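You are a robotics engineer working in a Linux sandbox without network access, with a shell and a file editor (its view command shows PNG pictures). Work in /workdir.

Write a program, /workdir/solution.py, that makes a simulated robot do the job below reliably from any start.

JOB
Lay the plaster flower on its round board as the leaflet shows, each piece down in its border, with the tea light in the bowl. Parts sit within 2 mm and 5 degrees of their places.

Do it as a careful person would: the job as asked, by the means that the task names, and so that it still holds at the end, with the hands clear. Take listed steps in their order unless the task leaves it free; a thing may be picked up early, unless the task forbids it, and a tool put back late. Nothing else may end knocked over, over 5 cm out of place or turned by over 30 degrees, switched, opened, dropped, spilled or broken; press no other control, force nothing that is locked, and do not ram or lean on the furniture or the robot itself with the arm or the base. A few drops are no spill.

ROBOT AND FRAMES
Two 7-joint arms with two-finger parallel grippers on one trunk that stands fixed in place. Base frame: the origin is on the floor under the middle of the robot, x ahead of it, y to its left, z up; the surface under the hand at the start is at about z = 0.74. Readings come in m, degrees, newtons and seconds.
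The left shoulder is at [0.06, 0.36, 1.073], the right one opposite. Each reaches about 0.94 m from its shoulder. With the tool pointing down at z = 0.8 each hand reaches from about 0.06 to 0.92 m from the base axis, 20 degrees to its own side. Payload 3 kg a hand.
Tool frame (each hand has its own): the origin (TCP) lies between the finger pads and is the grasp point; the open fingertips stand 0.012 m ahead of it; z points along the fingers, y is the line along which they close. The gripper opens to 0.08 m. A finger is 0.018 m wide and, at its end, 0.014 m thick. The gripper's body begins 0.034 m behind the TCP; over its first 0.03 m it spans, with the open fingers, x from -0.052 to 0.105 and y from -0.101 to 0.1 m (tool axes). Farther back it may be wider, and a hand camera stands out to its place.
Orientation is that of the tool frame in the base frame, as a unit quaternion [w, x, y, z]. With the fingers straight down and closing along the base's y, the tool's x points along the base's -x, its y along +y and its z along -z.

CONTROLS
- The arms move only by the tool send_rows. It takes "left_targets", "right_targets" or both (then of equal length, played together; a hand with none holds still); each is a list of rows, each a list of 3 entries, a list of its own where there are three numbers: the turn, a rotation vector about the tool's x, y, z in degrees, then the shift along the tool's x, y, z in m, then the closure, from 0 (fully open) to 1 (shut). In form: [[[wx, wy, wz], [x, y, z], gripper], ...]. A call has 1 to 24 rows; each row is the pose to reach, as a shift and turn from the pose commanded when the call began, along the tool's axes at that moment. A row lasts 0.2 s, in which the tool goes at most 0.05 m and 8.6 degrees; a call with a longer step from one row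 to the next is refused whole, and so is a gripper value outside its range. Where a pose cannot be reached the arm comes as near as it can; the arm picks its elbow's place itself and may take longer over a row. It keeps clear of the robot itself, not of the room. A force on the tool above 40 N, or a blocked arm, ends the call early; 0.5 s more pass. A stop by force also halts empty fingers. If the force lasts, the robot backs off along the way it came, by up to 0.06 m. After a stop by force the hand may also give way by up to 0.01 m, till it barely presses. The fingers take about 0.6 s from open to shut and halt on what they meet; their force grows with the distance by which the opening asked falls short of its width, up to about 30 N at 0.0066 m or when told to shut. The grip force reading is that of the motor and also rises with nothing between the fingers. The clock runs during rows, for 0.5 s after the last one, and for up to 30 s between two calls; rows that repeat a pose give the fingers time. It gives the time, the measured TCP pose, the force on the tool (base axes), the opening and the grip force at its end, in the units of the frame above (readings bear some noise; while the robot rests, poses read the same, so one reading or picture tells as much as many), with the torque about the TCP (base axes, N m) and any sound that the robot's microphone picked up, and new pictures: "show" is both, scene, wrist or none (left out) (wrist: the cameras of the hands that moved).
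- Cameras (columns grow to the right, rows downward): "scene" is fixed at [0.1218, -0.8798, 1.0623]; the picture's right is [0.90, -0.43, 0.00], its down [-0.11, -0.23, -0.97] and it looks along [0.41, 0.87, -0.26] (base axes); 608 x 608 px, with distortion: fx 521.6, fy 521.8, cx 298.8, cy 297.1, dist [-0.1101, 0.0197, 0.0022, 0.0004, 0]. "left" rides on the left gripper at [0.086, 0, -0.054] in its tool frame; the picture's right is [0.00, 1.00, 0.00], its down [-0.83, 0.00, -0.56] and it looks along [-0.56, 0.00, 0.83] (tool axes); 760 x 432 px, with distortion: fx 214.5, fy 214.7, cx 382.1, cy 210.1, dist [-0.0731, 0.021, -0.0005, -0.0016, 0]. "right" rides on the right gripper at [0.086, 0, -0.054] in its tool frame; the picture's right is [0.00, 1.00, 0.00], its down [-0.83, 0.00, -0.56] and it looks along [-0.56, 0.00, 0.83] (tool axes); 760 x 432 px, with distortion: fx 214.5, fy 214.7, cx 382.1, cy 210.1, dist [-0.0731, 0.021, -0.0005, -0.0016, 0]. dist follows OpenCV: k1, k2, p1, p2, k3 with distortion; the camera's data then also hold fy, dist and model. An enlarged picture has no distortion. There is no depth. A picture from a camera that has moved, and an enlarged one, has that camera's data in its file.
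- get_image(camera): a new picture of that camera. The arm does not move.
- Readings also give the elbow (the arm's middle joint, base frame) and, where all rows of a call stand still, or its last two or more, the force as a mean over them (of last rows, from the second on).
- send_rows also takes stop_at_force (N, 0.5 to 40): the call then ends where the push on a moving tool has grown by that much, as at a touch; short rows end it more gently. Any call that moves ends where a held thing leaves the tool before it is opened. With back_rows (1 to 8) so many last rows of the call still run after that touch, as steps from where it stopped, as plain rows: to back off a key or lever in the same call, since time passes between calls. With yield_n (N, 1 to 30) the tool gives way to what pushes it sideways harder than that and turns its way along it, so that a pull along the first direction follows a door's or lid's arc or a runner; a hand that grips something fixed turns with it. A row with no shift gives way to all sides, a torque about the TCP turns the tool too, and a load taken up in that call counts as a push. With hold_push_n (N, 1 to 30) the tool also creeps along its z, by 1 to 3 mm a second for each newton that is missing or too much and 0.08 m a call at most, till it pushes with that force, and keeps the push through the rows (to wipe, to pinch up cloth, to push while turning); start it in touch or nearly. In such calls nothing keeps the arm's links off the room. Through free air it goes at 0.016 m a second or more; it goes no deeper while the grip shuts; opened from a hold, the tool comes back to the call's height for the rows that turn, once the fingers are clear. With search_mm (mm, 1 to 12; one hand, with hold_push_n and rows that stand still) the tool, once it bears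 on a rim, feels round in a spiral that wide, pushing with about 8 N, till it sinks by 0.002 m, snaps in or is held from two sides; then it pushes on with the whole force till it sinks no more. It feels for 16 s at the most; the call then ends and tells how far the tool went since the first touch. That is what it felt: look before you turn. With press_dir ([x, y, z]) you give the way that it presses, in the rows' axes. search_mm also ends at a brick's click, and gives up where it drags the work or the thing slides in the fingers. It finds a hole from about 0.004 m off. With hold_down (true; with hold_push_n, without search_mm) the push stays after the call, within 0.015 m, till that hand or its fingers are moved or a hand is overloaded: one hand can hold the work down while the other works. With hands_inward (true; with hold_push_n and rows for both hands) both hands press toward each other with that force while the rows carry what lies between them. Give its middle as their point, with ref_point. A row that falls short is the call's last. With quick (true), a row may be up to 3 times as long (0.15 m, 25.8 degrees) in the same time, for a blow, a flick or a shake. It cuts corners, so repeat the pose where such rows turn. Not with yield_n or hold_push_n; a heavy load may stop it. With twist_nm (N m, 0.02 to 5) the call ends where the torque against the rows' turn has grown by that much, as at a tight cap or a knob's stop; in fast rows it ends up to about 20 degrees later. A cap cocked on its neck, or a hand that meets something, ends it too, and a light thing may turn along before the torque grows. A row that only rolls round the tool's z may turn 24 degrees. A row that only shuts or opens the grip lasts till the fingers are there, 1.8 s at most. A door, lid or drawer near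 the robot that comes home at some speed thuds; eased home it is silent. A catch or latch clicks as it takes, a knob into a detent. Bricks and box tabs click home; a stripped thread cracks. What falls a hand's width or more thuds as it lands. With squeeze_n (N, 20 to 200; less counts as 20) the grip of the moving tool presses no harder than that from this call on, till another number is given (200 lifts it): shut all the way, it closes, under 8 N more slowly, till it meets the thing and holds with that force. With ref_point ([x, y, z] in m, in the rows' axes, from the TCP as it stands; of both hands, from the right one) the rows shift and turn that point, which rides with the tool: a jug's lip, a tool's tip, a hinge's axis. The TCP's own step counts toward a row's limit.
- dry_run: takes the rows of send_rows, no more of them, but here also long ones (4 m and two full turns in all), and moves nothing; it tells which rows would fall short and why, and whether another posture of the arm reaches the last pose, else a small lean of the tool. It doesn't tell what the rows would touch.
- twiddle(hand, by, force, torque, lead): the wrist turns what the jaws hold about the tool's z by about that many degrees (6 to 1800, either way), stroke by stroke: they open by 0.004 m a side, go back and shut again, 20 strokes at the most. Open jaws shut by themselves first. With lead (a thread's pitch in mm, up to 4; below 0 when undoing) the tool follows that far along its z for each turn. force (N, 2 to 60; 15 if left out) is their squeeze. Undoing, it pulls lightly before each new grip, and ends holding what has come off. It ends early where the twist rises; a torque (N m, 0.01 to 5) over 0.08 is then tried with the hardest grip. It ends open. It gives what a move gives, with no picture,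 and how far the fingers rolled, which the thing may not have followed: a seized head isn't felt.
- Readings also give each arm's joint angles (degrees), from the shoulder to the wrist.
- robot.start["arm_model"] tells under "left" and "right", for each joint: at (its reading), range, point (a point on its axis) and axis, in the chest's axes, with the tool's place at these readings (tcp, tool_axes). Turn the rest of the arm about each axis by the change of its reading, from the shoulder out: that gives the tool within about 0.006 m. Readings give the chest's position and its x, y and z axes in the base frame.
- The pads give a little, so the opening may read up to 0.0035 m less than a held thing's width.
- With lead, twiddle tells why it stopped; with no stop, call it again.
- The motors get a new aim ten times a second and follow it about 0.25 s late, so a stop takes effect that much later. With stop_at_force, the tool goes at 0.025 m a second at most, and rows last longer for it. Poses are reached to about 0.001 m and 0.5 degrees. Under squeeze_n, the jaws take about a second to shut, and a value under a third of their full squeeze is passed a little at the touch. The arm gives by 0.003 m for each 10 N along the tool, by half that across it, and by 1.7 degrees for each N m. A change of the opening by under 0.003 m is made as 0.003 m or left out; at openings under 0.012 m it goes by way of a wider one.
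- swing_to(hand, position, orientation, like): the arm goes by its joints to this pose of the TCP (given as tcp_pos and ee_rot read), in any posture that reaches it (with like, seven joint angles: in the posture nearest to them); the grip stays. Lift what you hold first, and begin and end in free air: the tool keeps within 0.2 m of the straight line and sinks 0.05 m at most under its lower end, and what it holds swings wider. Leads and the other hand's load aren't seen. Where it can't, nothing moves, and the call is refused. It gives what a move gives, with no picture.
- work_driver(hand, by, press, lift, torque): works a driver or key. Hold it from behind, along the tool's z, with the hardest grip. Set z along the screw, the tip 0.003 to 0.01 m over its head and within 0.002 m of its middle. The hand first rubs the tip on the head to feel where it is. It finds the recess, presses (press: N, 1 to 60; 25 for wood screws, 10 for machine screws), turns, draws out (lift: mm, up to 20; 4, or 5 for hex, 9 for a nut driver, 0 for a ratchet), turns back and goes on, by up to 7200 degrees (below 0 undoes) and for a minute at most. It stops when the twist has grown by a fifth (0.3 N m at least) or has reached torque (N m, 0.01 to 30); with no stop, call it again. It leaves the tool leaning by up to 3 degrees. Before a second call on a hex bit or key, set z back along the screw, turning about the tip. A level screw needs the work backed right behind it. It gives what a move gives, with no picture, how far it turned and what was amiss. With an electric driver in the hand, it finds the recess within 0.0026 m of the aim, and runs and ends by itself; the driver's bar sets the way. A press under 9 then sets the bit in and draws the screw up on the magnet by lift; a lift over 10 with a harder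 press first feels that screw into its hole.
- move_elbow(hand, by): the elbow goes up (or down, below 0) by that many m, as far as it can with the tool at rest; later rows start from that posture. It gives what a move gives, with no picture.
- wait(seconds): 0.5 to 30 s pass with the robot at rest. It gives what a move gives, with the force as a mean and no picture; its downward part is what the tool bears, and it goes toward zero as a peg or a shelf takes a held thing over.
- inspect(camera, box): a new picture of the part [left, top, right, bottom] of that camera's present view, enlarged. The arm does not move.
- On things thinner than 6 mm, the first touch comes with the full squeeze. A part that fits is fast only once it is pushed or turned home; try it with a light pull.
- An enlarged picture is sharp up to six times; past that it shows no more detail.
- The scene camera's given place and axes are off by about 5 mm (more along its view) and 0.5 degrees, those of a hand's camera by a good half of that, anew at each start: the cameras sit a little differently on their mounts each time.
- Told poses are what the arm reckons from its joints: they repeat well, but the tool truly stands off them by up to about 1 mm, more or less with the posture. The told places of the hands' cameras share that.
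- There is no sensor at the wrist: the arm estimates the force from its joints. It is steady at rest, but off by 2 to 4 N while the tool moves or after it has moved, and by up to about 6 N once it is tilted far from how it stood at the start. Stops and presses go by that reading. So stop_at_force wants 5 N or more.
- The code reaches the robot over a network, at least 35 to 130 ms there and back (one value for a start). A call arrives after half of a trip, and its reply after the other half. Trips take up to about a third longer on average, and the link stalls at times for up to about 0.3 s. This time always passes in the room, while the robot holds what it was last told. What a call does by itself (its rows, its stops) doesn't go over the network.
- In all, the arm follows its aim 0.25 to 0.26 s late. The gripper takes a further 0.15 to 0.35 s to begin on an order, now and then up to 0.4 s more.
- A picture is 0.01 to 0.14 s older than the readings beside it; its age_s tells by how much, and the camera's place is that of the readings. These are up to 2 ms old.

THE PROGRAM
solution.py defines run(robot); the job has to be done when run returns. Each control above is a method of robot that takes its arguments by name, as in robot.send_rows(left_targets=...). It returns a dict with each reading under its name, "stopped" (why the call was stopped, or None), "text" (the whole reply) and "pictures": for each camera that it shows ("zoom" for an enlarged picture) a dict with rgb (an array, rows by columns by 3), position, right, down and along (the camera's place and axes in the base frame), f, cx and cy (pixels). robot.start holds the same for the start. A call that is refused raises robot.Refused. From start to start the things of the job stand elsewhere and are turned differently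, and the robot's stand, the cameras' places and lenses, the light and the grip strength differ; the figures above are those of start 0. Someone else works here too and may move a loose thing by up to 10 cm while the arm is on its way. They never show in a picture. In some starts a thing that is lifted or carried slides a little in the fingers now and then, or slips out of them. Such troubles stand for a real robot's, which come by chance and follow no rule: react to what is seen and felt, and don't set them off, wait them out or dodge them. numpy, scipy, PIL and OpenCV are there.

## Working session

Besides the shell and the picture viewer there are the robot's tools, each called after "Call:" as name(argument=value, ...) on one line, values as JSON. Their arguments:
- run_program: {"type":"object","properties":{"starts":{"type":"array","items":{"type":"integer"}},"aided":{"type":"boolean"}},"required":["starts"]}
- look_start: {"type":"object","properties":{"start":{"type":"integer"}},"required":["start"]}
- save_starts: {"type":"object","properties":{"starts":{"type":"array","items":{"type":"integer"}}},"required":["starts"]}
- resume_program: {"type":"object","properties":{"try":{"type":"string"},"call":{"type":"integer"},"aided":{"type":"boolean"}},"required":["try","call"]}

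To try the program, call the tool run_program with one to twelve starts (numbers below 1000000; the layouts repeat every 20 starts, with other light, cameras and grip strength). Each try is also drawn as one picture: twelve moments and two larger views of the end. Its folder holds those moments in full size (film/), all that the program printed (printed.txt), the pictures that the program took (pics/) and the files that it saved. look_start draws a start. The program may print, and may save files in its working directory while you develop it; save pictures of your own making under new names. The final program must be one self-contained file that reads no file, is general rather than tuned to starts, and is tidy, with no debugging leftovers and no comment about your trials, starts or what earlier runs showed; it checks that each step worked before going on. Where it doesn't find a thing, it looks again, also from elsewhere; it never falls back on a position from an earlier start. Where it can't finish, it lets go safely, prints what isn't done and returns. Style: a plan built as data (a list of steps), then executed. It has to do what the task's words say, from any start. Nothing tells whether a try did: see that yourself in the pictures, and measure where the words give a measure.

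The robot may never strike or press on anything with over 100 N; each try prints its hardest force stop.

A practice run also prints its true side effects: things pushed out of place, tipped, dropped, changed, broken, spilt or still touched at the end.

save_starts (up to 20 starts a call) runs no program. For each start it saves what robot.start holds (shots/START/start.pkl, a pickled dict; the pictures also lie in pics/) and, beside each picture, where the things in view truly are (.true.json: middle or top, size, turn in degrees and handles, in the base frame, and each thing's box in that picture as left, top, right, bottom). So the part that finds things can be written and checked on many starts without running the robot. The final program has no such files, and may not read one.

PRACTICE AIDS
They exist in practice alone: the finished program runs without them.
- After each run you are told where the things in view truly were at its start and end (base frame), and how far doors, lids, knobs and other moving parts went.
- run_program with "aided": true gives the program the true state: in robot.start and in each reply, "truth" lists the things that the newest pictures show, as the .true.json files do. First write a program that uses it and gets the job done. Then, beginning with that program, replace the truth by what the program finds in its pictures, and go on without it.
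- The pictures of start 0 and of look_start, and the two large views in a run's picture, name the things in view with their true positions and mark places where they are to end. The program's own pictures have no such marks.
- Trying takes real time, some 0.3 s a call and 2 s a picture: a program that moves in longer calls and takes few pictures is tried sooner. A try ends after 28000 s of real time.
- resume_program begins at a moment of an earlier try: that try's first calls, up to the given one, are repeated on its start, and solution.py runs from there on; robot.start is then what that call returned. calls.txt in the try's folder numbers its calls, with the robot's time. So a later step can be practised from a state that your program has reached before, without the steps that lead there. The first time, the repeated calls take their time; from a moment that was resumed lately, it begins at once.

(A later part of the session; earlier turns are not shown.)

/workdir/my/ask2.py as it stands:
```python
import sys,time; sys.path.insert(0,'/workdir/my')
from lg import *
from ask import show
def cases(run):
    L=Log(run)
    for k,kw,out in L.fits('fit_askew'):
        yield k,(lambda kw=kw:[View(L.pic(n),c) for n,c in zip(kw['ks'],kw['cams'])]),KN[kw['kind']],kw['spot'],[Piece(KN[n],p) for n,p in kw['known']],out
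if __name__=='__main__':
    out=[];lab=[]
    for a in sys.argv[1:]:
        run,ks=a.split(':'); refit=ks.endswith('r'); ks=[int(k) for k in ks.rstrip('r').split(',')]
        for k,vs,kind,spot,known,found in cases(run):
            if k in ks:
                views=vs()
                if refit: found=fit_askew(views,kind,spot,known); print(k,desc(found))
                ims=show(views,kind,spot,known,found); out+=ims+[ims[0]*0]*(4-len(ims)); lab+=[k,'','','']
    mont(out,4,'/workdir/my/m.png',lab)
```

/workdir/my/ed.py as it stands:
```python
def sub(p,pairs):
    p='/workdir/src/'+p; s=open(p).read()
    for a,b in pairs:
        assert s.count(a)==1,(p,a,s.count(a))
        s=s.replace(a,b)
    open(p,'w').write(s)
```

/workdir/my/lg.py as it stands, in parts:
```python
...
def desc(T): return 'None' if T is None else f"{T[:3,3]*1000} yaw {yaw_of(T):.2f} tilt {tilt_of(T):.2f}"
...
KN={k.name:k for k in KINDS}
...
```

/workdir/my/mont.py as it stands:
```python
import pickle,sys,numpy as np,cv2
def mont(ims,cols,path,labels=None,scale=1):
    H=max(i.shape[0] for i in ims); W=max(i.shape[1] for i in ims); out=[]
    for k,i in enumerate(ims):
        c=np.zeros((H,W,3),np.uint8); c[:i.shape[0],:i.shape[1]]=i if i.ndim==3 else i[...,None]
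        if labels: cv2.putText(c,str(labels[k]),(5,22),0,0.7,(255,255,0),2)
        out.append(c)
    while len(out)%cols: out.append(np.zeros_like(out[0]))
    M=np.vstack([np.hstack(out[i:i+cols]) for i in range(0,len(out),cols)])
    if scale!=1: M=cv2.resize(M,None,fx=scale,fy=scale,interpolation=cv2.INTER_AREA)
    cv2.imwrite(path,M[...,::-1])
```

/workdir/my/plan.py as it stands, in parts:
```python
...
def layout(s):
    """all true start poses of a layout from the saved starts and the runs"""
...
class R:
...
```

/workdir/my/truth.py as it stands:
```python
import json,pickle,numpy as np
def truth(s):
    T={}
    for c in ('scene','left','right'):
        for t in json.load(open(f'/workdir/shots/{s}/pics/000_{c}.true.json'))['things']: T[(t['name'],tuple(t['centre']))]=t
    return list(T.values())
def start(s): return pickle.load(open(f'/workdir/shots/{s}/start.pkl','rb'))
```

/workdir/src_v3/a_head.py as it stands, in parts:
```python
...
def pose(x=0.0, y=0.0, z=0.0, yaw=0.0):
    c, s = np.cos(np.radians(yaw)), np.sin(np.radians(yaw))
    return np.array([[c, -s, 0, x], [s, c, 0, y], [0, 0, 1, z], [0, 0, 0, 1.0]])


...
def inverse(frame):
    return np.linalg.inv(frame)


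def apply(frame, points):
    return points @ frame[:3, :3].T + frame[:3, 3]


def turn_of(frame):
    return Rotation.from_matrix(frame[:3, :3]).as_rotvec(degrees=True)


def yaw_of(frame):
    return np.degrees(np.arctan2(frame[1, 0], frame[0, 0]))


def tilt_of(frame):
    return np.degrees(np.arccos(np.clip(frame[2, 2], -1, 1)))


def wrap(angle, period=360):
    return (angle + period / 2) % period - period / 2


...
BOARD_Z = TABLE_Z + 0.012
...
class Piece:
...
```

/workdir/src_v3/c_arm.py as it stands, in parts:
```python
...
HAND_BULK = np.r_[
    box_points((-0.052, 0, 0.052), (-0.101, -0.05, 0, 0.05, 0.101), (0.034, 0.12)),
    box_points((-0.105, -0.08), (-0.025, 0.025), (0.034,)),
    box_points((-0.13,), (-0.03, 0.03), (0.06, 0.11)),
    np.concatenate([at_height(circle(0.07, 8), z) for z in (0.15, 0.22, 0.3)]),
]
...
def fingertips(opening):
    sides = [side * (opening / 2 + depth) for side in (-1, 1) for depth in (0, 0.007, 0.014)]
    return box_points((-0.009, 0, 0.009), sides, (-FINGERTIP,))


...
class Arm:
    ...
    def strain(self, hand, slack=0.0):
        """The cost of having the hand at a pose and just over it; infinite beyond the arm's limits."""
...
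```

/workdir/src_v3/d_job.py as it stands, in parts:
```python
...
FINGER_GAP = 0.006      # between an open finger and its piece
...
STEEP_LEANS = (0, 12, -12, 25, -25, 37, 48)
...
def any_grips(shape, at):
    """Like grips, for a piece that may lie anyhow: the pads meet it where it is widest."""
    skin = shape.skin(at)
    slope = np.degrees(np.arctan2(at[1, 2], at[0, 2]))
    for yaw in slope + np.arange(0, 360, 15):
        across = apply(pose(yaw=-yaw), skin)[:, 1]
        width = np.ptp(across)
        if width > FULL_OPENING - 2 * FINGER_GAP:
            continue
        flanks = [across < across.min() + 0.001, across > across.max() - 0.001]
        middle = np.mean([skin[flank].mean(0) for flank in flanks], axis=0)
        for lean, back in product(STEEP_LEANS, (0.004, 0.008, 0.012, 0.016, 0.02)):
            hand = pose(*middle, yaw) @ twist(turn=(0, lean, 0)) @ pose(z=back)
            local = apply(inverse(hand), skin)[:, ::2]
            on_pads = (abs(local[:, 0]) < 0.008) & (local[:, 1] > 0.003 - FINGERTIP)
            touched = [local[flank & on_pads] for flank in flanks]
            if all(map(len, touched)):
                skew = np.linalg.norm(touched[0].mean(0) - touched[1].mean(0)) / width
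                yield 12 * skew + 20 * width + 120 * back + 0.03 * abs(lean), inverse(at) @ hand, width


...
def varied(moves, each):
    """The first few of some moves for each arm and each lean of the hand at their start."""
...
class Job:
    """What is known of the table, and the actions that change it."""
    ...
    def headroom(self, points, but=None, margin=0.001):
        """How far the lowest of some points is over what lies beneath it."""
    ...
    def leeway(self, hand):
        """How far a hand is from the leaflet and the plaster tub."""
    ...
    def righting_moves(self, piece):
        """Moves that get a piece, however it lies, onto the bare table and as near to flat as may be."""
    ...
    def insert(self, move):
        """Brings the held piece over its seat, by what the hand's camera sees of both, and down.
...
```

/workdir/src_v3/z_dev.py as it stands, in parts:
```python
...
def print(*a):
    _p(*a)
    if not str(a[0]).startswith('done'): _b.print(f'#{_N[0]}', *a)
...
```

Call:
run_program(starts=[49,50,51,52])

```text
start 49: the program ran to its end; ended at 534 s after 378 calls; force stops 0; side effects: none; picture: runs/020_start49/film.png
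truly, at the start (base frame, m): flower board middle [0.431, -0.108, 0.749], turned -86.0 degrees; pink plaster petal middle [0.296, 0.106, 0.749], turned 5.0 degrees; orange plaster petal middle [0.479, -0.336, 0.749], turned -175.0 degrees; pink plaster petal middle [0.259, 0.203, 0.749], turned -67.0 degrees; orange plaster petal middle [0.223, 0.017, 0.749], turned -90.0 degrees; pink plaster petal middle [0.422, 0.111, 0.749], turned 121.0 degrees; orange plaster petal middle [0.421, -0.489, 0.749], turned 81.0 degrees; green plaster leaf middle [0.281, -0.346, 0.749], turned 30.0 degrees; yellow plaster leaf middle [0.417, 0.243, 0.749], turned -19.0 degrees; green plaster leaf middle [0.316, -0.546, 0.749], turned -55.0 degrees; yellow plaster leaf middle [0.339, 0.223, 0.749], turned 121.0 degrees; green plaster leaf middle [0.525, -0.475, 0.749], turned 111.0 degrees; yellow plaster leaf middle [0.581, 0.304, 0.749], turned -110.0 degrees; lamp bowl middle [0.505, 0.172, 0.751], turned -176.0 degrees; tea light middle [0.362, -0.33, 0.749], turned -70.0 degrees; leaflet middle [0.767, -0.235, 0.873], turned -83.0 degrees
truly, at the end (base frame, m): flower board middle [0.431, -0.108, 0.749], turned -86.0 degrees; pink plaster petal middle [0.49, -0.068, 0.761], turned 35.0 degrees; orange plaster petal middle [0.372, -0.149, 0.761], turned -146.0 degrees; pink plaster petal middle [0.437, -0.179, 0.761], turned -86.0 degrees; orange plaster petal middle [0.495, -0.139, 0.761], turned -26.0 degrees; pink plaster petal middle [0.367, -0.078, 0.761], turned 154.0 degrees; orange plaster petal middle [0.426, -0.038, 0.761], turned 95.0 degrees; green plaster leaf middle [0.479, -0.009, 0.761], turned 65.0 degrees; yellow plaster leaf middle [0.369, -0.017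, 0.761], turned -56.0 degrees; green plaster leaf middle [0.321, -0.116, 0.761], turned 4.0 degrees; yellow plaster leaf middle [0.384, -0.207, 0.761], turned 65.0 degrees; green plaster leaf middle [0.493, -0.2, 0.761], turned 124.0 degrees; yellow plaster leaf middle [0.54, -0.1, 0.761], turned -176.0 degrees; lamp bowl middle [0.432, -0.109, 0.763], turned 143.0 degrees; tea light middle [0.432, -0.109, 0.775], turned -24.0 degrees
done: find the board
done: find the leaflet
done: calibrate the left camera
done: calibrate the right camera
done: find the pieces
done: set the bowl in the middle
done: lay the pink petals
done: lay the orange petals
done: lay the green leaves
the yellow leaf met its border; aiming anew
the yellow leaf met its border; aiming anew
done: lay the yellow leaves
done: put the tea light in the bowl
done: look over the flower
done: take the hands clear
the flower is laid

start 50: the program ran to its end; ended at 558 s after 390 calls; force stops 0; side effects: none; picture: runs/020_start50/film.png
truly, at the start (base frame, m): flower board middle [0.422, 0.036, 0.749], turned -89.0 degrees; pink plaster petal middle [0.273, 0.403, 0.749], turned -13.0 degrees; orange plaster petal middle [0.475, -0.173, 0.749], turned -30.0 degrees; pink plaster petal middle [0.234, 0.01, 0.749], turned -91.0 degrees; orange plaster petal middle [0.314, -0.239, 0.749], turned -5.0 degrees; pink plaster petal middle [0.276, 0.231, 0.749], turned -4.0 degrees; orange plaster petal middle [0.344, -0.456, 0.749], turned -91.0 degrees; green plaster leaf middle [0.297, -0.38, 0.749], turned -46.0 degrees; yellow plaster leaf middle [0.607, 0.294, 0.749], turned -61.0 degrees; green plaster leaf middle [0.301, -0.163, 0.749], turned -26.0 degrees; yellow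 plaster leaf middle [0.648, 0.381, 0.749], turned -147.0 degrees; green plaster leaf middle [0.542, -0.242, 0.749], turned -170.0 degrees; yellow plaster leaf middle [0.513, 0.26, 0.749], turned 174.0 degrees; lamp bowl middle [0.488, 0.48, 0.751], turned 51.0 degrees; tea light middle [0.429, -0.286, 0.749], turned -160.0 degrees; leaflet middle [0.714, 0.032, 0.873], turned -90.0 degrees
truly, at the end (base frame, m): flower board middle [0.422, 0.036, 0.749], turned -89.0 degrees; pink plaster petal middle [0.36, 0.07, 0.761], turned 152.0 degrees; orange plaster petal middle [0.483, 0.002, 0.761], turned -29.0 degrees; pink plaster petal middle [0.424, -0.034, 0.761], turned -89.0 degrees; orange plaster petal middle [0.42, 0.107, 0.761], turned 91.0 degrees; pink plaster petal middle [0.482, 0.073, 0.761], turned 31.0 degrees; orange plaster petal middle [0.361, 0.0, 0.761], turned -149.0 degrees; green plaster leaf middle [0.479, -0.058, 0.761], turned -59.0 degrees; yellow plaster leaf middle [0.369, -0.06, 0.761], turned -119.0 degrees; green plaster leaf middle [0.312, 0.034, 0.761], turned 1.0 degrees; yellow plaster leaf middle [0.531, 0.039, 0.761], turned -179.0 degrees; green plaster leaf middle [0.474, 0.132, 0.761], turned -119.0 degrees; yellow plaster leaf middle [0.364, 0.131, 0.761], turned 121.0 degrees; lamp bowl middle [0.422, 0.036, 0.763], turned 8.0 degrees; tea light middle [0.421, 0.036, 0.775], turned -114.0 degrees
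done: find the board
done: find the leaflet
done: calibrate the left camera
done: calibrate the right camera
done: find the pieces
done: set the bowl in the middle
the pink petal met its border; aiming anew
done: lay the pink petals
done: lay the orange petals
the green leaf met its border; aiming anew
done: lay the green leaves
done: lay the yellow leaves
done: put the tea light in the bowl
done: look over the flower
done: take the hands clear
the flower is laid

start 51: the program ran to its end; ended at 534 s after 375 calls; force stops 0; side effects: none; picture: runs/020_start51/film.png
truly, at the start (base frame, m): flower board middle [0.475, 0.1, 0.749], turned -90.0 degrees; pink plaster petal middle [0.442, 0.357, 0.749], turned -58.0 degrees; orange plaster petal middle [0.687, -0.097, 0.749], turned -148.0 degrees; pink plaster petal middle [0.583, 0.375, 0.749], turned 154.0 degrees; orange plaster petal middle [0.382, -0.122, 0.749], turned 94.0 degrees; pink plaster petal middle [0.587, 0.306, 0.749], turned 175.0 degrees; orange plaster petal middle [0.433, -0.343, 0.749], turned -38.0 degrees; green plaster leaf middle [0.458, -0.147, 0.749], turned 174.0 degrees; yellow plaster leaf middle [0.373, 0.314, 0.749], turned 76.0 degrees; green plaster leaf middle [0.374, -0.241, 0.749], turned 109.0 degrees; yellow plaster leaf middle [0.575, 0.497, 0.749], turned 72.0 degrees; green plaster leaf middle [0.679, -0.215, 0.749], turned -157.0 degrees; yellow plaster leaf middle [0.663, 0.384, 0.749], turned -85.0 degrees; lamp bowl middle [0.547, 0.58, 0.751], turned -121.0 degrees; tea light middle [0.601, -0.112, 0.749], turned -11.0 degrees; leaflet middle [0.816, 0.19, 0.873], turned -94.0 degrees
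truly, at the end (base frame, m): flower board middle [0.475, 0.1, 0.749], turned -90.0 degrees; pink plaster petal middle [0.475, 0.029, 0.761], turned -91.0 degrees; orange plaster petal middle [0.413, 0.065, 0.761], turned -150.0 degrees; pink plaster petal middle [0.537, 0.135, 0.761], turned 30.0 degrees; orange plaster petal middle [0.475, 0.171, 0.761], turned 90.0 degrees; pink plaster petal middle [0.414, 0.136, 0.761], turned 149.0 degrees; orange plaster petal middle [0.537, 0.064, 0.761], turned -30.0 degrees; green plaster leaf middle [0.364, 0.1, 0.761], turned 180.0 degrees; yellow plaster leaf middle [0.42, 0.005, 0.761], turned 60.0 degrees; green plaster leaf middle [0.53, 0.004, 0.761], turned 120.0 degrees; yellow plaster leaf middle [0.586, 0.1, 0.761], turned 1.0 degrees; green plaster leaf middle [0.53, 0.195, 0.761], turned -120.0 degrees; yellow plaster leaf middle [0.42, 0.196, 0.761], turned -60.0 degrees; lamp bowl middle [0.475, 0.1, 0.763], turned -166.0 degrees; tea light middle [0.474, 0.1, 0.775], turned -11.0 degrees
done: find the board
done: find the leaflet
done: calibrate the left camera
done: calibrate the right camera
done: find the pieces
done: set the bowl in the middle
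done: lay the pink petals
done: lay the orange petals
done: lay the green leaves
the yellow leaf met its border; aiming anew
done: lay the yellow leaves
done: put the tea light in the bowl
done: look over the flower
done: take the hands clear
the flower is laid

start 52: the program ran to its end; ended at 510 s after 367 calls; force stops 0; side effects: none; picture: runs/020_start52/film.png
truly, at the start (base frame, m): flower board middle [0.503, -0.156, 0.749], turned -89.0 degrees; pink plaster petal middle [0.481, 0.238, 0.749], turned 166.0 degrees; orange plaster petal middle [0.576, -0.373, 0.749], turned -145.0 degrees; pink plaster petal middle [0.61, 0.108, 0.749], turned -179.0 degrees; orange plaster petal middle [0.356, -0.372, 0.749], turned -11.0 degrees; pink plaster petal middle [0.518, 0.083, 0.749], turned -142.0 degrees; orange plaster petal middle [0.721, -0.467, 0.749], turned -83.0 degrees; green plaster leaf middle [0.474, -0.382, 0.749], turned 179.0 degrees; yellow plaster leaf middle [0.587, 0.263, 0.749], turned -76.0 degrees; green plaster leaf middle [0.713, -0.342, 0.749], turned -38.0 degrees; yellow plaster leaf middle [0.587, 0.18, 0.749], turned 18.0 degrees; green plaster leaf middle [0.626, -0.463, 0.749], turned 145.0 degrees; yellow plaster leaf middle [0.716, 0.118, 0.749], turned 79.0 degrees; lamp bowl middle [0.395, 0.09, 0.751], turned 16.0 degrees; tea light middle [0.466, -0.46, 0.749], turned 157.0 degrees; sealed glitter tub middle [0.93, 0.39, 0.78], turned -78.0 degrees
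truly, at the end (base frame, m): flower board middle [0.503, -0.156, 0.749], turned -89.0 degrees; pink plaster petal middle [0.564, -0.119, 0.761], turned 31.0 degrees; orange plaster petal middle [0.443, -0.193, 0.761], turned -149.0 degrees; pink plaster petal middle [0.441, -0.123, 0.761], turned 151.0 degrees; orange plaster petal middle [0.502, -0.086, 0.761], turned 91.0 degrees; pink plaster petal middle [0.506, -0.227, 0.761], turned -89.0 degrees; orange plaster petal middle [0.566, -0.191, 0.761], turned -29.0 degrees; green plaster leaf middle [0.556, -0.06, 0.761], turned -119.0 degrees; yellow plaster leaf middle [0.446, -0.061, 0.761], turned -58.0 degrees; green plaster leaf middle [0.561, -0.25, 0.761], turned -59.0 degrees; yellow plaster leaf middle [0.613, -0.154, 0.761], turned 1.0 degrees; green plaster leaf middle [0.393, -0.159, 0.761], turned -178.0 degrees; yellow plaster leaf middle [0.451, -0.252, 0.761], turned 61.0 degrees; lamp bowl middle [0.503, -0.156, 0.763], turned -27.0 degrees; tea light middle [0.503, -0.156, 0.775], turned -156.0 degrees
done: find the board
done: find the leaflet
done: calibrate the left camera
done: calibrate the right camera
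done: find the pieces
done: set the bowl in the middle
done: lay the pink petals
done: lay the orange petals
done: lay the green leaves
done: lay the yellow leaves
done: put the tea light in the bowl
done: look over the flower
done: take the hands clear
the flower is laid
```

```bash
cd /workdir; cat /tmp/r2.py; cat my/lg.py; for r in 31 32; do grep -n "ASKEW\|no hand\|DROP" runs/019_start$r/dev.txt | cut -c1-170 | tail -8; done
```

```text
import sys; sys.path.insert(0,'/workdir/my')
from plan import *
from ask2 import cases
def lean(h): return turn_of(pose(yaw=-yaw_of(h))@h)[1]
for k,vs,kind,spot,known,found in cases('018_start23'):
    if k==401: break
r=R(); r.start=start(3); J=Job(r); loose,J.board,J.leaflet=layout(3)
print(desc(J.leaflet)); import re
print([l for l in open('/workdir/runs/018_start23/dev.txt') if 'find_leaflet' in l])
J.known_table=[p.pose[:2,3] for p in loose]
J.loose=[Piece(KN[p.kind.name],p.pose) for p in known]
pc=Piece(YELLOW_LEAF,found,True); J.loose.append(pc); t=time.time(); ms=J.righting_moves(pc)
print(len(ms),f'{time.time()-t:.1f}s')
for m in list(varied(ms,1))[:5]:
    h=found@m.grip; g=m.target@m.grip
    print(f'    {m.arm.name} cost {m.cost:.1f} w {m.width*1000:.0f} lean {lean(h):.0f}->{lean(g):.0f} z {h[2,3]*1000:.0f}->{g[2,3]*1000:.0f} slant {tilt_of(m.target):.0f} leeway {J.leeway(h):.3f}')
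if not ms:
    for c,g,w in any_grips(LEAF,found):
        h=found@g
        if w<0.02 and abs(lean(h))<13: print(round(yaw_of(h)),round(lean(h)),round(h[2,3],3),[round(a.strain(h),1) for a in J.arms],round(J.leeway(h),3),round(J.headroom(apply(h,HAND_BULK),pc,0.03),3),round(J.headroom(apply(h,fingertips(w+FINGER_GAP)),pc),4))
import pickle, numpy as np, cv2, sys
sys.path.insert(0,'/workdir/my')
for f in ('a_head','b_vision','c_arm','d_job'): exec(open(f'/workdir/src/{f}.py').read())
from mont import mont
np.set_printoptions(precision=2, suppress=True, linewidth=200)
def desc(T): return 'None' if T is None else f"{T[:3,3]*1000} yaw {yaw_of(T):.2f} tilt {tilt_of(T):.2f}"
class Log:
    def __init__(s, run):
        s.log, s.start = pickle.load(open(f'/workdir/runs/{run}/log.pkl','rb'))
    def pic(s, n):
        for k,name,kw,e in s.log:
            if k==n and e.get('pictures'):
                p=dict(list(e['pictures'].values())[0]); p['rgb']=cv2.imdecode(p['jpg'],1)[...,::-1].copy(); return p
    def fits(s, what='fit_piece'):
        return [(k,kw,e['out']) for k,name,kw,e in s.log if name==what]
    def view(s,n):
        for k,name,kw,e in s.log:
            if k==n and name.startswith('fit_'): return View(s.pic(n),kw['camera'])
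    def reply(s,n):
        for k,name,kw,e in s.log:
            if k==n and not name.startswith('fit_'): return name,kw,e
KN={k.name:k for k in KINDS}
def draw(view, kind, T, rgb=None, col=(0,255,0)):
    im = (view.rgb*255).astype(np.uint8).copy() if rgb is None else rgb
    pts = apply(T, at_height(kind.shape.mark, kind.shape.height))
    px = lens_pixels(view.lens, apply(inverse(view.camera), pts))-0.5
    for x,y in px: cv2.circle(im,(int(round(x)),int(round(y))),1,col,-1)
    return im
def pads(kw):
    class A: pass
    a=A(); a.hand=kw.get('hand',pose()); a.opening=kw.get('opening',0.08)
    return lambda pts: Arm.at_pads(a,pts)
def refit(L,k,kw): return fit_piece(View(L.pic(k),kw['camera']),KN[kw['kind']],kw['guess'],kw['reach'],kw['least'],pads(kw))
185:   #280 ASKEW orange petal 4 spot [460. 144.] [454.37 153.28 755.92] yaw 144.16 tilt 13.81
187:trouble: no hand can get at the orange petal
193:   #295 ASKEW orange petal 4 spot [460. 144.] [454.24 152.77 755.83] yaw 144.10 tilt 13.86
196:trouble: no hand can get at the orange petal
202:   #312 ASKEW orange petal 4 spot [460. 144.] [454.68 152.79 756.08] yaw 144.04 tilt 13.84
204:trouble: no hand can get at the orange petal
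210:   #327 ASKEW orange petal 4 spot [460.  145.5] [454.67 153.16 755.79] yaw 144.21 tilt 13.74
212:trouble: no hand can get at the orange petal
171:   #276 ASKEW orange petal 4 spot [ 478.  -211.5] [ 466.75 -212.6   757.72] yaw -125.29 tilt 15.00
174:trouble: no hand can get at the orange petal
180:   #293 ASKEW orange petal 4 spot [ 478.  -211.5] [ 466.73 -212.42  757.7 ] yaw -125.26 tilt 15.08
182:trouble: no hand can get at the orange petal
188:   #308 ASKEW orange petal 4 spot [ 478.  -211.5] [ 466.61 -212.65  757.94] yaw -125.18 tilt 15.04
190:trouble: no hand can get at the orange petal
196:   #323 ASKEW orange petal 4 spot [ 478.  -211.5] [ 466.65 -212.36  757.92] yaw -125.30 tilt 15.09
198:trouble: no hand can get at the orange petal
```

```bash
cd /workdir; cat my/plan.py | head -40; cat my/ask2.py; grep -n "see_board\|find_leaflet" runs/019_start31/dev.txt | sed -n '1p;$p' | cut -c1-200; grep -n "see_board\|find_leaflet" runs/019_start32/dev.txt | sed -n '1p;$p' | cut -c1-200
```

```text
import sys,time,re,glob; sys.path.insert(0,'/workdir/my')
from lg import *
from truth import truth,start
def layout(s):
    """all true start poses of a layout from the saved starts and the runs"""
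    T=truth(s); out=[]
    for t in T:
        n=t['name'].replace('plaster ','')
        if n in KN:
            P=pose(*t['centre'][:2],TABLE_Z,t['yaw'])
            if 'petal' in n: P=P@pose(x=0.0052)
            out.append(Piece(KN[n],P))
    b=[t for t in T if t['name']=='flower board'][0]; l=[t for t in T if t['name']=='leaflet']
    board=pose(*b['centre'][:2],BOARD_Z,b['yaw']+90)
    leaf=pose(*l[0]['centre'][:2],TABLE_Z,l[0]['yaw']+90)@pose(x=-0.0965) if l else {7:pose(0.887,-0.111,0.74,0),3:pose(0.75,0.07,0.74,0)}[s]
    return out,board,leaf
class R:
    Refused=ValueError
def sim(s,verbose=False):
    r=R(); r.start=start(s); J=Job(r); J.loose,J.board,J.leaflet=layout(s)
    J.known_table=[p.pose[:2,3] for p in J.loose]; J.tubs=[J.board[:2,3]+[0.4,0.55]]
    for a in J.arms: a.hand=a.rest; a.can_follow=lambda g:True
    J.make_room_for=lambda a:None
    txt=[]; n=len(J.loose); t0=time.time()
    for name,places in PLAN:
        for _ in range(8):
            op=[p for p in places if p not in J.laid]; pcs=[p for p in J.loose if p.kind is places[0].kind]
            if not op or not pcs: break
            try: m=J.choose(pcs,op)
            except Trouble as t: txt.append('FAIL '+str(t)); break
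            lean=turn_of(pose(yaw=-yaw_of(m.grip))@m.grip)[1]
            if m.cost>1.5 or not m.place or abs(lean)>1:
                txt.append(f"{m.arm.name[0]}:{m.piece.kind.name.split()[0]}{'' if m.place else '-RELAY'} c{m.cost:.1f} lean{lean:.0f} w{m.width*1000:.0f} lw{J.leeway(m.target@m.grip)*1000:.0f}")
            m.arm.hand=m.over(m.target)
            for a in J.arms:
                if a is not m.arm: a.hand=a.rest
            if m.place: J.loose.remove(m.piece); J.laid[m.place]=inverse(J.board)@m.target
            else: m.piece.pose=m.target
    print(s,n,f'{time.time()-t0:.0f}s',' | '.join(txt),flush=True)
if __name__=='__main__':
import sys,time; sys.path.insert(0,'/workdir/my')
from lg import *
from ask import show
def cases(run):
    L=Log(run)
    for k,kw,out in L.fits('fit_askew'):
        yield k,(lambda kw=kw:[View(L.pic(n),c) for n,c in zip(kw['ks'],kw['cams'])]),KN[kw['kind']],kw['spot'],[Piece(KN[n],p) for n,p in kw['known']],out
if __name__=='__main__':
    out=[];lab=[]
    for a in sys.argv[1:]:
        run,ks=a.split(':'); refit=ks.endswith('r'); ks=[int(k) for k in ks.rstrip('r').split(',')]
        for k,vs,kind,spot,known,found in cases(run):
            if k in ks:
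                views=vs()
                if refit: found=fit_askew(views,kind,spot,known); print(k,desc(found))
                ims=show(views,kind,spot,known,found); out+=ims+[ims[0]*0]*(4-len(ims)); lab+=[k,'','','']
    mont(out,4,'/workdir/my/m.png',lab)
2:   #11 t=15.6 find_leaflet: [724.48 198.08 740.  ] yaw -4.00 tilt 0.00
142:   #205 t=304.8 see_board: [476.02 100.06 752.18] yaw 0.04 tilt 0.12 n=26
2:   #13 t=17.1 find_leaflet: [ 784.97 -183.43  740.  ] yaw 5.00 tilt 0.00
128:   #198 t=308.2 see_board: [ 503.16 -155.79  752.1 ] yaw 1.26 tilt 0.08 n=28
```

```bash
cd /workdir; python3 my/ask2.py 019_start31:280 019_start32:276 && cat > /tmp/r3.py <<'E'
import sys; sys.path.insert(0,'/workdir/my')
from plan import *
from ask2 import cases
def lean(h): return turn_of(pose(yaw=-yaw_of(h))@h)[1]
def job(run,K,lay,board,leaflet):
    for k,vs,kind,spot,known,found in cases(run):
        if k==K: break
    r=R(); r.start=start(lay); J=Job(r); loose,_,_=layout(lay); J.board,J.leaflet=board,leaflet
    J.known_table=[p.pose[:2,3] for p in loose]
    J.loose=[Piece(KN[p.kind.name],p.pose) for p in known]
    pc=Piece(KN[kind.name],found,True); J.loose.append(pc)
    return J,pc
C=[('019_start31',280,11,pose(.476,.100,BOARD_Z,0),pose(.7245,.198,.74,-4)),('019_start32',276,12,pose(.503,-.156,BOARD_Z,1.26),pose(.785,-.183,.74,5))]
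if __name__=='__main__':
  for c in C:
    J,pc=job(*c); found=pc.pose
    print(c[0], 'in board frame',desc(inverse(J.board)@found), len(J.righting_moves(pc)))
    rows=[]
    for cst,g,w in any_grips(pc.kind.shape,found):
        h=found@g
        rows.append((J.headroom(apply(h,fingertips(w+FINGER_GAP)),pc),round(yaw_of(inverse(found)@h)),round(lean(h)),round(h[2,3],3),round(w*1000),[round(a.strain(h),1) for a in J.arms],round(J.leeway(h),3),round(J.headroom(apply(h,HAND_BULK),pc,0.03),3)))
    rows.sort(key=lambda r:-r[0]); print(len(rows))
    for r in rows[:10]: print('  ',r)
E
python3 /tmp/r3.py
```

```text
019_start31 in board frame [-21.63  53.28   3.92] yaw 144.16 tilt 13.81 0
208
   (np.float64(-0.0014444372847658427), 93, 37, np.float64(0.772), 64, [0.0, np.float64(1.5)], np.float64(0.186), np.float64(-0.007))
   (np.float64(-0.0021983858909400134), 91, 48, np.float64(0.771), 64, [0.0, np.float64(1.5)], np.float64(0.179), np.float64(-0.019))
   (np.float64(-0.003887586688167688), 95, 25, np.float64(0.769), 64, [0.0, np.float64(1.5)], np.float64(0.178), np.float64(0.004))
   (np.float64(-0.003887586688167688), -85, -25, np.float64(0.769), 64, [np.float64(0.8), np.float64(0.3)], np.float64(0.178), np.float64(-0.008))
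   (np.float64(-0.0044534112625204125), 67, 0, np.float64(0.782), 60, [0.0, np.float64(0.3)], np.float64(0.172), np.float64(0.042))
   (np.float64(-0.0044534112625204125), -113, 0, np.float64(0.782), 60, [0.0, np.float64(0.3)], np.float64(0.177), np.float64(0.042))
   (np.float64(-0.004638979324954939), 93, 37, np.float64(0.768), 64, [0.0, np.float64(1.5)], np.float64(0.184), np.float64(-0.01))
   (np.float64(-0.00482177903234704), -72, 48, np.float64(0.771), 64, [np.float64(0.8), inf], np.float64(0.133), np.float64(-0.015))
   (np.float64(-0.0048749083163754925), 91, 48, np.float64(0.768), 64, [0.0, np.float64(1.5)], np.float64(0.177), np.float64(-0.022))
   (np.float64(-0.004929713634333144), 31, 48, np.float64(0.77), 42, [np.float64(0.2), np.float64(0.3)], np.float64(0.259), np.float64(-0.016))
019_start32 in board frame [-37.49 -55.79   5.72] yaw -126.55 tilt 15.00 0
168
   (np.float64(-0.007616410452815803), -160, 0, np.float64(0.774), 42, [inf, 0.0], np.float64(0.211), np.float64(0.034))
   (np.float64(-0.007616410452815803), 20, 0, np.float64(0.774), 42, [np.float64(0.7), inf], np.float64(0.211), np.float64(0.034))
   (np.float64(-0.009032745661184394), 31, 37, np.float64(0.776), 42, [inf, inf], np.float64(0.233), np.float64(0.014))
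   (np.float64(-0.009400206073110873), -157, -12, np.float64(0.774), 42, [inf, 0.0], np.float64(0.219), np.float64(0.027))
   (np.float64(-0.009400206073110873), 23, 12, np.float64(0.774), 42, [np.float64(0.7), inf], np.float64(0.219), np.float64(0.027))
   (np.float64(-0.010304713882112182), 36, 48, np.float64(0.775), 42, [inf, inf], np.float64(0.226), np.float64(0.001))
   (np.float64(-0.010790970970405156), -71, -12, np.float64(0.777), 62, [np.float64(0.7), 0.0], np.float64(0.182), np.float64(0.025))
   (np.float64(-0.010790970970405156), 109, 12, np.float64(0.777), 62, [np.float64(0.7), 0.0], np.float64(0.22), np.float64(0.025))
   (np.float64(-0.01085024919678601), 165, 25, np.float64(0.774), 40, [np.float64(1.8), 0.0], np.float64(0.199), np.float64(0.009))
   (np.float64(-0.01085024919678601), 176, -25, np.float64(0.774), 40, [np.float64(1.8), 0.0], np.float64(0.246), np.float64(0.013))
```

View /workdir/my/m.png

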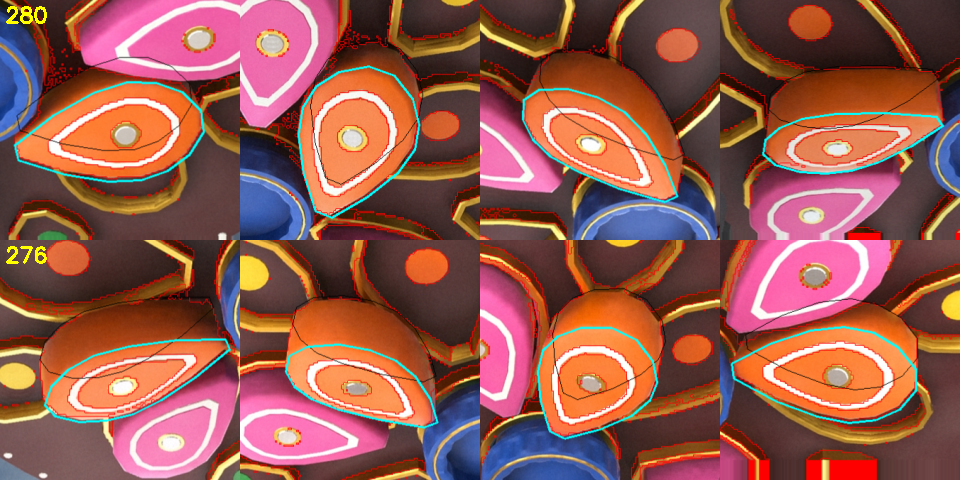

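```bash
cd /workdir; ls runs | tr '\n' ' ' | cut -c1-1500; echo; for d in runs/00[1-9]_* runs/01[0-3]_*; do f=$d/dev.txt; [ -f $f ] || continue; n=$(grep -c "STOPPED.*\(left\|slip\|leav\)" $f); [ $n -gt 0 ] && echo "$d $(grep -m2 'STOPPED.*\(left\|slip\|leav\)' $f | cut -c1-110 | tr '\n' '|')"; done | head -30
```

```text
002_start0 003_start0 004_start0 005_start21 005_start22 005_start23 006_start24 006_start26 006_start27 006_start29 006_start36 006_start37 007_start25 007_start28 007_start30 007_start31 007_start47 007_start57 008_start25 008_start28 008_start30 008_start57 009_start28 009_start30 009_start32 009_start33 009_start34 009_start57 010_start28 010_start30 010_start34 010_start35 010_start38 010_start39 010_start57 011_start20 011_start23 011_start25 011_start28 012_start20 012_start22 012_start26 012_start28 013_start40 013_start41 013_start42 013_start43 013_start44 013_start45 013_start46 013_start48 014_start20 014_start22 014_start25 015_start20 015_start22 015_start25 015_start40 016_start25 016_start40 017_start25 017_start40 018_start20 018_start23 018_start26 018_start28 019_start21 019_start24 019_start27 019_start29 019_start31 019_start32 020_start49 020_start50 020_start51 020_start52 

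runs/005_start21    #72 t=94.3 STOPPED stopped in row 8 (left hand): the force on the tool changed by as much as was asked; the|   #102 t=136.7 STOPPED stopped in row 5 (left hand): the held thing left the tool; the commanded pose is now |
runs/006_start24    #191 t=276.8 STOPPED stopped in row 13 (left hand): the force on the tool changed by as much as was asked; |
runs/006_start27    #66 t=92.5 STOPPED stopped in row 5 (left hand): the held thing left the tool; the commanded pose is now th|
runs/006_start37    #134 t=180.7 STOPPED stopped in row 13 (left hand): the force on the tool changed by as much as was asked; |   #344 t=492.2 STOPPED stopped in row 13 (left hand): the force on the tool changed by as much as was asked; |
runs/007_start25    #68 t=102.4 STOPPED stopped in row 8 (left hand): the force on the tool changed by as much as was asked; th|
runs/007_start31    #303 t=442.6 STOPPED stopped in row 13 (left hand): the force on the tool changed by as much as was asked; |
runs/007_start47    #321 t=467.5 STOPPED stopped in row 13 (left hand): the force on the tool changed by as much as was asked; |
runs/007_start57    #88 t=118.3 STOPPED stopped in row 7 (left hand): the held thing left the tool; the commanded pose is now t|   #156 t=218.7 STOPPED stopped in row 7 (left hand): the held thing left the tool; the commanded pose is now |
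runs/008_start57    #86 t=121.5 STOPPED stopped in row 3 (right hand): the held thing left the tool; the commanded pose is now |
runs/009_start57    #130 t=183.8 STOPPED stopped in row 13 (left hand): the force on the tool changed by as much as was asked; |
runs/010_start30    #209 t=308.0 STOPPED stopped in row 5 (right hand): the held thing left the tool; the commanded pose is now|
runs/010_start57    #70 t=93.4 STOPPED stopped in row 8 (left hand): the held thing left the tool; the commanded pose is now th|   #145 t=203.2 STOPPED stopped in row 13 (left hand): the force on the tool changed by as much as was asked; |
runs/012_start20    #313 t=462.4 STOPPED stopped in row 13 (left hand): the force on the tool changed by as much as was asked; |
runs/012_start26    #141 t=210.3 STOPPED stopped in row 6 (right hand): the held thing left the tool; the commanded pose is now|
runs/013_start40    #353 t=539.6 STOPPED stopped in row 7 (right hand): the held thing left the tool; the commanded pose is now|
runs/013_start41    #72 t=100.0 STOPPED stopped in row 9 (left hand): the force on the tool changed by as much as was asked; th|
runs/013_start42    #71 t=94.0 STOPPED stopped in row 8 (left hand): the force on the tool changed by as much as was asked; the|
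runs/013_start43    #158 t=227.3 STOPPED stopped in row 4 (right hand): the held thing left the tool; the commanded pose is now|
runs/013_start44    #80 t=103.5 STOPPED stopped in row 8 (left hand): the force on the tool changed by as much as was asked; th|   #198 t=290.1 STOPPED stopped in row 13 (left hand): the force on the tool changed by as much as was asked; |
runs/013_start48    #77 t=99.4 STOPPED stopped in row 8 (left hand): the force on the tool changed by as much as was asked; the|
```

```bash
cd /workdir; cat > /tmp/sl.py <<'E'
import sys,glob,re; sys.path.insert(0,'/workdir/my')
import pickle, numpy as np
for d in sorted(glob.glob('/workdir/runs/0*')):
    try: txt=open(d+'/dev.txt').read()
    except: continue
    ks=[int(k) for k in re.findall(r'#(\d+) t=\S+ STOPPED.*held thing left',txt)]
    if not ks: continue
    log,_=pickle.load(open(d+'/log.pkl','rb'))
    E={k:(n,kw,e) for k,n,kw,e in log if not n.startswith('fit_')}
    b=re.findall(r'see_board: \[\s*(\S+)\s+(\S+)',txt); b=np.array(b[0],float)/1000
    for k in ks:
        n,kw,e=E[k]; h='left' if 'left_targets' in kw else 'right'
        j=k
        while j>0 and 'squeeze_n' not in E.get(j,(0,{},0))[1]: j-=1
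        p0=np.array(E[j][2][h+'_tcp_pos']); p=np.array(e[h+'_tcp_pos'])
        print(d[-12:],k,'calls since grip',k-j,'dt %.1f'%(e['time']-E[j][2]['time']),'dz %.0f'%((p-p0)[2]*1000),'dxy %.0f'%(np.linalg.norm((p-p0)[:2])*1000),'r_board %.0f'%(np.linalg.norm(p[:2]-b)*1000), 'r0 %.0f'%(np.linalg.norm(p0[:2]-b)*1000))
E
python3 /tmp/sl.py
```

```text
Traceback (most recent call last):
  File "/tmp/sl.py", line 15, in <module>
    p0=np.array(E[j][2][h+'_tcp_pos']); p=np.array(e[h+'_tcp_pos'])
                ~^^^
KeyError: 0
```

```bash
cd /workdir; sed -i "s/        p0=np.array(E\[j\]/        if j==0: continue\n        p0=np.array(E[j]/" /tmp/sl.py; python3 /tmp/sl.py
```

```text
/008_start57 86 calls since grip 0 dt 0.0 dz 0 dxy 0 r_board 389 r0 389
/010_start30 209 calls since grip 1 dt 1.3 dz 34 dxy 1 r_board 502 r0 503
/010_start57 70 calls since grip 2 dt 4.3 dz 44 dxy 190 r_board 261 r0 444
/012_start26 141 calls since grip 2 dt 3.6 dz 44 dxy 123 r_board 199 r0 298
/013_start40 353 calls since grip 1 dt 1.8 dz 44 dxy 1 r_board 276 r0 275
/013_start43 158 calls since grip 2 dt 3.6 dz 46 dxy 79 r_board 308 r0 387
/014_start25 291 calls since grip 1 dt 1.5 dz 41 dxy 0 r_board 215 r0 216
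/014_start25 434 calls since grip 1 dt 1.5 dz 38 dxy 1 r_board 327 r0 327
/014_start25 543 calls since grip 1 dt 1.8 dz 44 dxy 1 r_board 325 r0 325
/015_start40 201 calls since grip 1 dt 1.5 dz 33 dxy 1 r_board 187 r0 186
/015_start40 499 calls since grip 3 dt 6.4 dz -2 dxy 88 r_board 209 r0 125
/016_start40 225 calls since grip 2 dt 4.3 dz 45 dxy 89 r_board 103 r0 191
/017_start40 530 calls since grip 74 dt 156.7 dz 136 dxy 211 r_board 204 r0 294
/018_start20 219 calls since grip 1 dt 1.6 dz 44 dxy 1 r_board 168 r0 167
/018_start26 60 calls since grip 2 dt 6.9 dz 45 dxy 430 r_board 65 r0 487
/019_start31 61 calls since grip 1 dt 1.7 dz 41 dxy 0 r_board 484 r0 484
```

```bash
cd /workdir; cat > /tmp/w.py <<'E'
import glob,re
out=[]
for d in sorted(glob.glob('/workdir/runs/01[5-9]*')):
    w=None
    for l in open(d+'/dev.txt'):
        m=re.search(r'choose: \w+ (\w+ \w+) cost (\S+) (\w+) from .*? tilt (\S+) to .* w (\S+) hand',l)
        if m: w=(m[1],float(m[2]),float(m[4]),float(m[5])) if m[3]=='RELAY' else None
        if l.startswith('TIP'): w=None
        m=re.search(r'#(\d+).*shut_on: -> (\S+)',l)
        if m and w: out.append((round(float(m[2])-w[3],1),d[-11:],m[1],*w)); w=None
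out.sort(); print(len(out))
for o in out[:16]: print(o)
print([o[0] for o in out[16:]])
E
python3 /tmp/w.py; grep -n "choose" runs/019_start29/dev.txt | sed -n '7,18p' | cut -c1-260
```

```text
74
(-44.5, '019_start29', '209', 'orange petal', 6.78, 33.33, 62.5)
(-41.5, '018_start28', '490', 'tea light', 7.2, 99.91, 41.5)
(-41.5, '018_start28', '540', 'tea light', 11.82, 99.93, 41.5)
(-37.8, '018_start28', '625', 'tea light', 13.11, 99.45, 37.8)
(-4.0, '017_start25', '112', 'pink petal', 8.33, 89.84, 62.9)
(-3.3, '018_start20', '445', 'yellow leaf', 5.37, 43.65, 49.8)
(-3.2, '015_start40', '496', 'yellow leaf', 7.0, 15.17, 48.0)
(-2.8, '017_start40', '588', 'yellow leaf', 8.02, 89.66, 49.2)
(-2.8, '019_start29', '403', 'orange petal', 7.01, 89.74, 64.5)
(-2.7, '018_start20', '241', 'orange petal', 7.17, 89.72, 64.5)
(-2.6, '019_start21', '232', 'orange petal', 5.28, 39.06, 64.5)
(-2.6, '019_start31', '134', 'pink petal', 5.63, 68.57, 64.2)
(-2.5, '017_start40', '442', 'yellow leaf', 7.63, 89.61, 49.2)
(-2.3, '018_start28', '205', 'orange petal', 7.67, 32.61, 56.2)
(-2.0, '015_start40', '586', 'yellow leaf', 4.61, 20.05, 47.8)
(-2.0, '019_start21', '344', 'green leaf', 4.24, 19.38, 47.6)
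[-2.0, -1.9, -1.6, -1.5, -1.5, -1.5, -1.5, -1.5, -1.5, -1.4, -1.4, -1.4, -1.4, -1.4, -1.3, -1.3, -1.3, -1.3, -1.3, -1.3, -1.3, -1.3, -1.3, -1.3, -1.3, -1.3, -1.2, -1.2, -1.2, -1.2, -1.2, -1.2, -1.2, -1.1, -1.1, -1.1, -1.0, -1.0, -1.0, -1.0, -1.0, -1.0, -1.0, -1.0, -1.0, -0.9, -0.9, -0.9, -0.8, -0.5, -0.4, -0.3, -0.3, -0.3, -0.3, -0.3, -0.3, -0.3]
122:   #179 t=267.0 choose: right orange petal cost 0.12 direct from [ 473.94 -336.22  740.  ] yaw -175.28 tilt 0.00 to [ 368.68 -151.3   752.  ] yaw -145.55 tilt 0.00 w 38.0 hand [ 471.95 -336.38  760.  ] yaw 4.72 tilt 0.00 -> [ 367.03 -152.43  772.  ] yaw 34
138:   #206 t=304.5 choose: right orange petal cost 6.78 RELAY from [ 409.6  -167.69  762.2 ] yaw -126.67 tilt 33.33 to [ 445.8  -320.67  746.7 ] yaw -153.23 tilt 16.90 w 62.5 hand [ 407.71 -159.45  773.54] yaw 116.49 tilt 12.00 -> [ 447.64 -317.68  760.4 ] ya
150:   #230 t=345.0 choose: right orange petal cost 10.62 RELAY from [ 456.97 -291.78  758.55] yaw -86.65 tilt 89.68 to [ 461.11 -379.65  759.19] yaw -99.20 tilt 89.68 w 18.3 hand [ 447.89 -291.58  762.67] yaw 93.38 tilt 0.00 -> [ 452.3 -377.5  763.3] yaw 80.8
163:   #254 t=386.1 choose: right orange petal cost 10.64 RELAY from [ 462.5  -370.76  758.12] yaw -99.20 tilt 89.71 to [ 548.64 -342.18  758.94] yaw -95.63 tilt 89.71 w 18.3 hand [ 453.67 -368.63  761.89] yaw 80.68 tilt 0.00 -> [ 539.7  -340.61  762.72] yaw 8
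175:   #278 t=427.4 choose: right orange petal cost 10.63 RELAY from [ 548.26 -342.28  757.99] yaw -95.55 tilt 89.62 to [ 493.15 -407.93  758.94] yaw -103.92 tilt 89.62 w 18.4 hand [ 539.32 -340.71  761.78] yaw 84.29 tilt 0.00 -> [ 484.53 -405.08  762.73] yaw 
187:   #302 t=468.9 choose: right orange petal cost 10.61 RELAY from [ 493.26 -407.44  758.29] yaw -103.85 tilt 89.69 to [ 548.64 -342.17  758.95] yaw -95.54 tilt 89.69 w 18.3 hand [ 484.64 -404.6   762.06] yaw 76.02 tilt 0.00 -> [ 539.7  -340.61  762.72] yaw 
199:   #326 t=511.1 choose: right orange petal cost 10.62 RELAY from [ 548.92 -342.57  758.25] yaw -95.63 tilt 89.68 to [ 493.15 -407.94  758.94] yaw -103.96 tilt 89.68 w 18.3 hand [ 539.99 -340.99  762.03] yaw 84.25 tilt 0.00 -> [ 484.53 -405.08  762.72] yaw 
211:   #350 t=557.0 choose: right orange petal cost 10.61 RELAY from [ 493.63 -408.7   758.28] yaw -103.70 tilt 89.75 to [ 548.65 -342.12  758.95] yaw -95.23 tilt 89.75 w 18.3 hand [ 485.   -405.89  762.05] yaw 76.19 tilt 0.00 -> [ 539.7  -340.61  762.71] yaw 
224:   #376 t=613.2 choose: right orange petal cost 10.61 RELAY from [ 548.86 -341.76  758.05] yaw -94.94 tilt 89.74 to [ 493.18 -407.84  758.94] yaw -103.36 tilt 89.74 w 18.3 hand [ 539.9  -340.29  761.82] yaw 84.95 tilt 0.00 -> [ 484.53 -405.08  762.71] yaw 
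236:   #400 t=653.2 choose: right orange petal cost 7.01 RELAY from [ 492.56 -413.7   757.74] yaw -103.10 tilt 89.74 to [ 511.74 -316.88  753.1 ] yaw -89.13 tilt 42.95 w 64.5 hand [ 484.2  -406.34  760.3 ] yaw -28.14 tilt 12.00 -> [ 507.46 -313.02  762.96] yaw
243:   #412 t=687.0 choose: right orange petal cost 0.25 direct from [222.89  10.37 740.  ] yaw -89.94 tilt 0.00 to [ 368.68 -151.3   752.  ] yaw -145.55 tilt 0.00 w 38.0 hand [222.89   8.37 760.  ] yaw 90.06 tilt 0.00 -> [ 367.03 -152.43  772.  ] yaw 34.45 ti
248:   #419 t=695.7 choose: right orange petal cost 0.28 direct from [230.22 -45.73 740.  ] yaw -88.68 tilt 0.00 to [ 368.68 -151.3   752.  ] yaw -145.55 tilt 0.00 w 38.0 hand [230.26 -47.73 760.  ] yaw 91.32 tilt 0.00 -> [ 367.03 -152.43  772.  ] yaw 34.45 ti
```

```bash
cd /workdir; cat > /tmp/e1.py <<'E'
import sys; sys.path.insert(0,'/workdir/my')
from ed import sub
sub('src/d_job.py',[
("""        for lean, back in product(STEEP_LEANS, (0.004, 0.008, 0.012, 0.016, 0.02)):""",
 """        for lean, back in product(STEEP_LEANS, (0, 0.004, 0.008, 0.012, 0.016, 0.02)):"""),
("""                yield 12 * skew + 20 * width + 120 * back + 0.03 * abs(lean), inverse(at) @ hand, width""",
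 """                cost = 12 * skew + 20 * width + 120 * abs(back - 0.004) + 0.03 * abs(lean)
                yield cost, inverse(at) @ hand, width"""),
])
E
cat my/ed.py; python3 /tmp/e1.py; cat > /tmp/r4.py <<'E'
import sys; sys.path.insert(0,'/tmp')
from r3 import *
ks=[k for k,*_ in cases('019_start29')]; print(ks)
for K in ks[1:5]:
    J,pc=job('019_start29',K,9,pose(.431,-.108,BOARD_Z,4),pose(.67,-.247,.74,7))
    ms=J.righting_moves(pc); print(K,desc(pc.pose))
    for m in list(varied(ms,1))[:2]:
        h=pc.pose@m.grip; g=m.target@m.grip
        print(f'    {m.arm.name} cost {m.cost:.1f} w {m.width*1000:.0f} relyaw {wrap(yaw_of(h)-yaw_of(pc.pose)):.0f} lean {lean(h):.0f}->{lean(g):.0f} z {h[2,3]*1000:.0f}->{g[2,3]*1000:.0f} slant {tilt_of(m.target):.0f}')
E
python3 /tmp/r4.py
```

```text
def sub(p,pairs):
    p='/workdir/src/'+p; s=open(p).read()
    for a,b in pairs:
        assert s.count(a)==1,(p,a,s.count(a))
        s=s.replace(a,b)
    open(p,'w').write(s)
[205, 229, 253, 277, 301, 325, 349, 373, 399]
229 [ 456.97 -291.78  758.55] yaw -86.65 tilt 89.68
    right cost 10.6 w 18 relyaw -180 lean 0->0 z 763->763 slant 90
    right cost 11.0 w 18 relyaw -180 lean -12->-0 z 763->762 slant 90
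253 [ 462.5  -370.76  758.12] yaw -99.20 tilt 89.71
    right cost 10.6 w 18 relyaw 180 lean 0->0 z 762->763 slant 90
    right cost 11.0 w 18 relyaw 180 lean 12->0 z 762->762 slant 90
277 [ 548.26 -342.28  757.99] yaw -95.55 tilt 89.62
    right cost 10.6 w 18 relyaw 180 lean -0->-0 z 762->763 slant 90
    right cost 11.0 w 18 relyaw 180 lean -12->-0 z 762->766 slant 90
301 [ 493.26 -407.44  758.29] yaw -103.85 tilt 89.69
    right cost 10.6 w 18 relyaw 180 lean -0->0 z 762->763 slant 90
    right cost 11.0 w 18 relyaw 180 lean 12->-0 z 762->762 slant 90Traceback (most recent call last):
  File "/tmp/e1.py", line 3, in <module>
    sub('src/d_job.py',[
    ~~~^^^^^^^^^^^^^^^^^
    ("""        for lean, back in product(STEEP_LEANS, (0.004, 0.008, 0.012, 0.016, 0.02)):""",
    ^^^^^^^^^^^^^^^^^^^^^^^^^^^^^^^^^^^^^^^^^^^^^^^^^^^^^^^^^^^^^^^^^^^^^^^^^^^^^^^^^^^^^^^^^^^
    ...<3 lines>...
                    yield cost, inverse(at) @ hand, width"""),
                    ^^^^^^^^^^^^^^^^^^^^^^^^^^^^^^^^^^^^^^^^^^
    ])
    ^^
  File "/workdir/my/ed.py", line 2, in sub
    p='/workdir/src/'+p; s=open(p).read()
                           ~~~~^^^
FileNotFoundError: [Errno 2] No such file or directory: '/workdir/src/src/d_job.py'
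```

```bash
cd /workdir; sed -i "s#'src/d_job.py'#'d_job.py'#" /tmp/e1.py; python3 /tmp/e1.py; python3 /tmp/r4.py
```

```text
[205, 229, 253, 277, 301, 325, 349, 373, 399]
229 [ 456.97 -291.78  758.55] yaw -86.65 tilt 89.68
    right cost 10.1 w 18 relyaw -180 lean 0->0 z 763->763 slant 90
    right cost 10.5 w 18 relyaw -180 lean -12->-0 z 763->762 slant 90
253 [ 462.5  -370.76  758.12] yaw -99.20 tilt 89.71
    right cost 9.3 w 60 relyaw 90 lean -12->37 z 755->757 slant 41
    right cost 10.9 w 18 relyaw 180 lean 25->0 z 762->763 slant 90
277 [ 548.26 -342.28  757.99] yaw -95.55 tilt 89.62
    right cost 9.0 w 62 relyaw 105 lean -12->37 z 755->761 slant 43
    right cost 10.1 w 61 relyaw 120 lean -0->48 z 754->764 slant 50
301 [ 493.26 -407.44  758.29] yaw -103.85 tilt 89.69
    right cost 8.9 w 62 relyaw 75 lean -12->37 z 755->758 slant 43
    right cost 10.9 w 18 relyaw 180 lean 25->-0 z 762->763 slant 90
```

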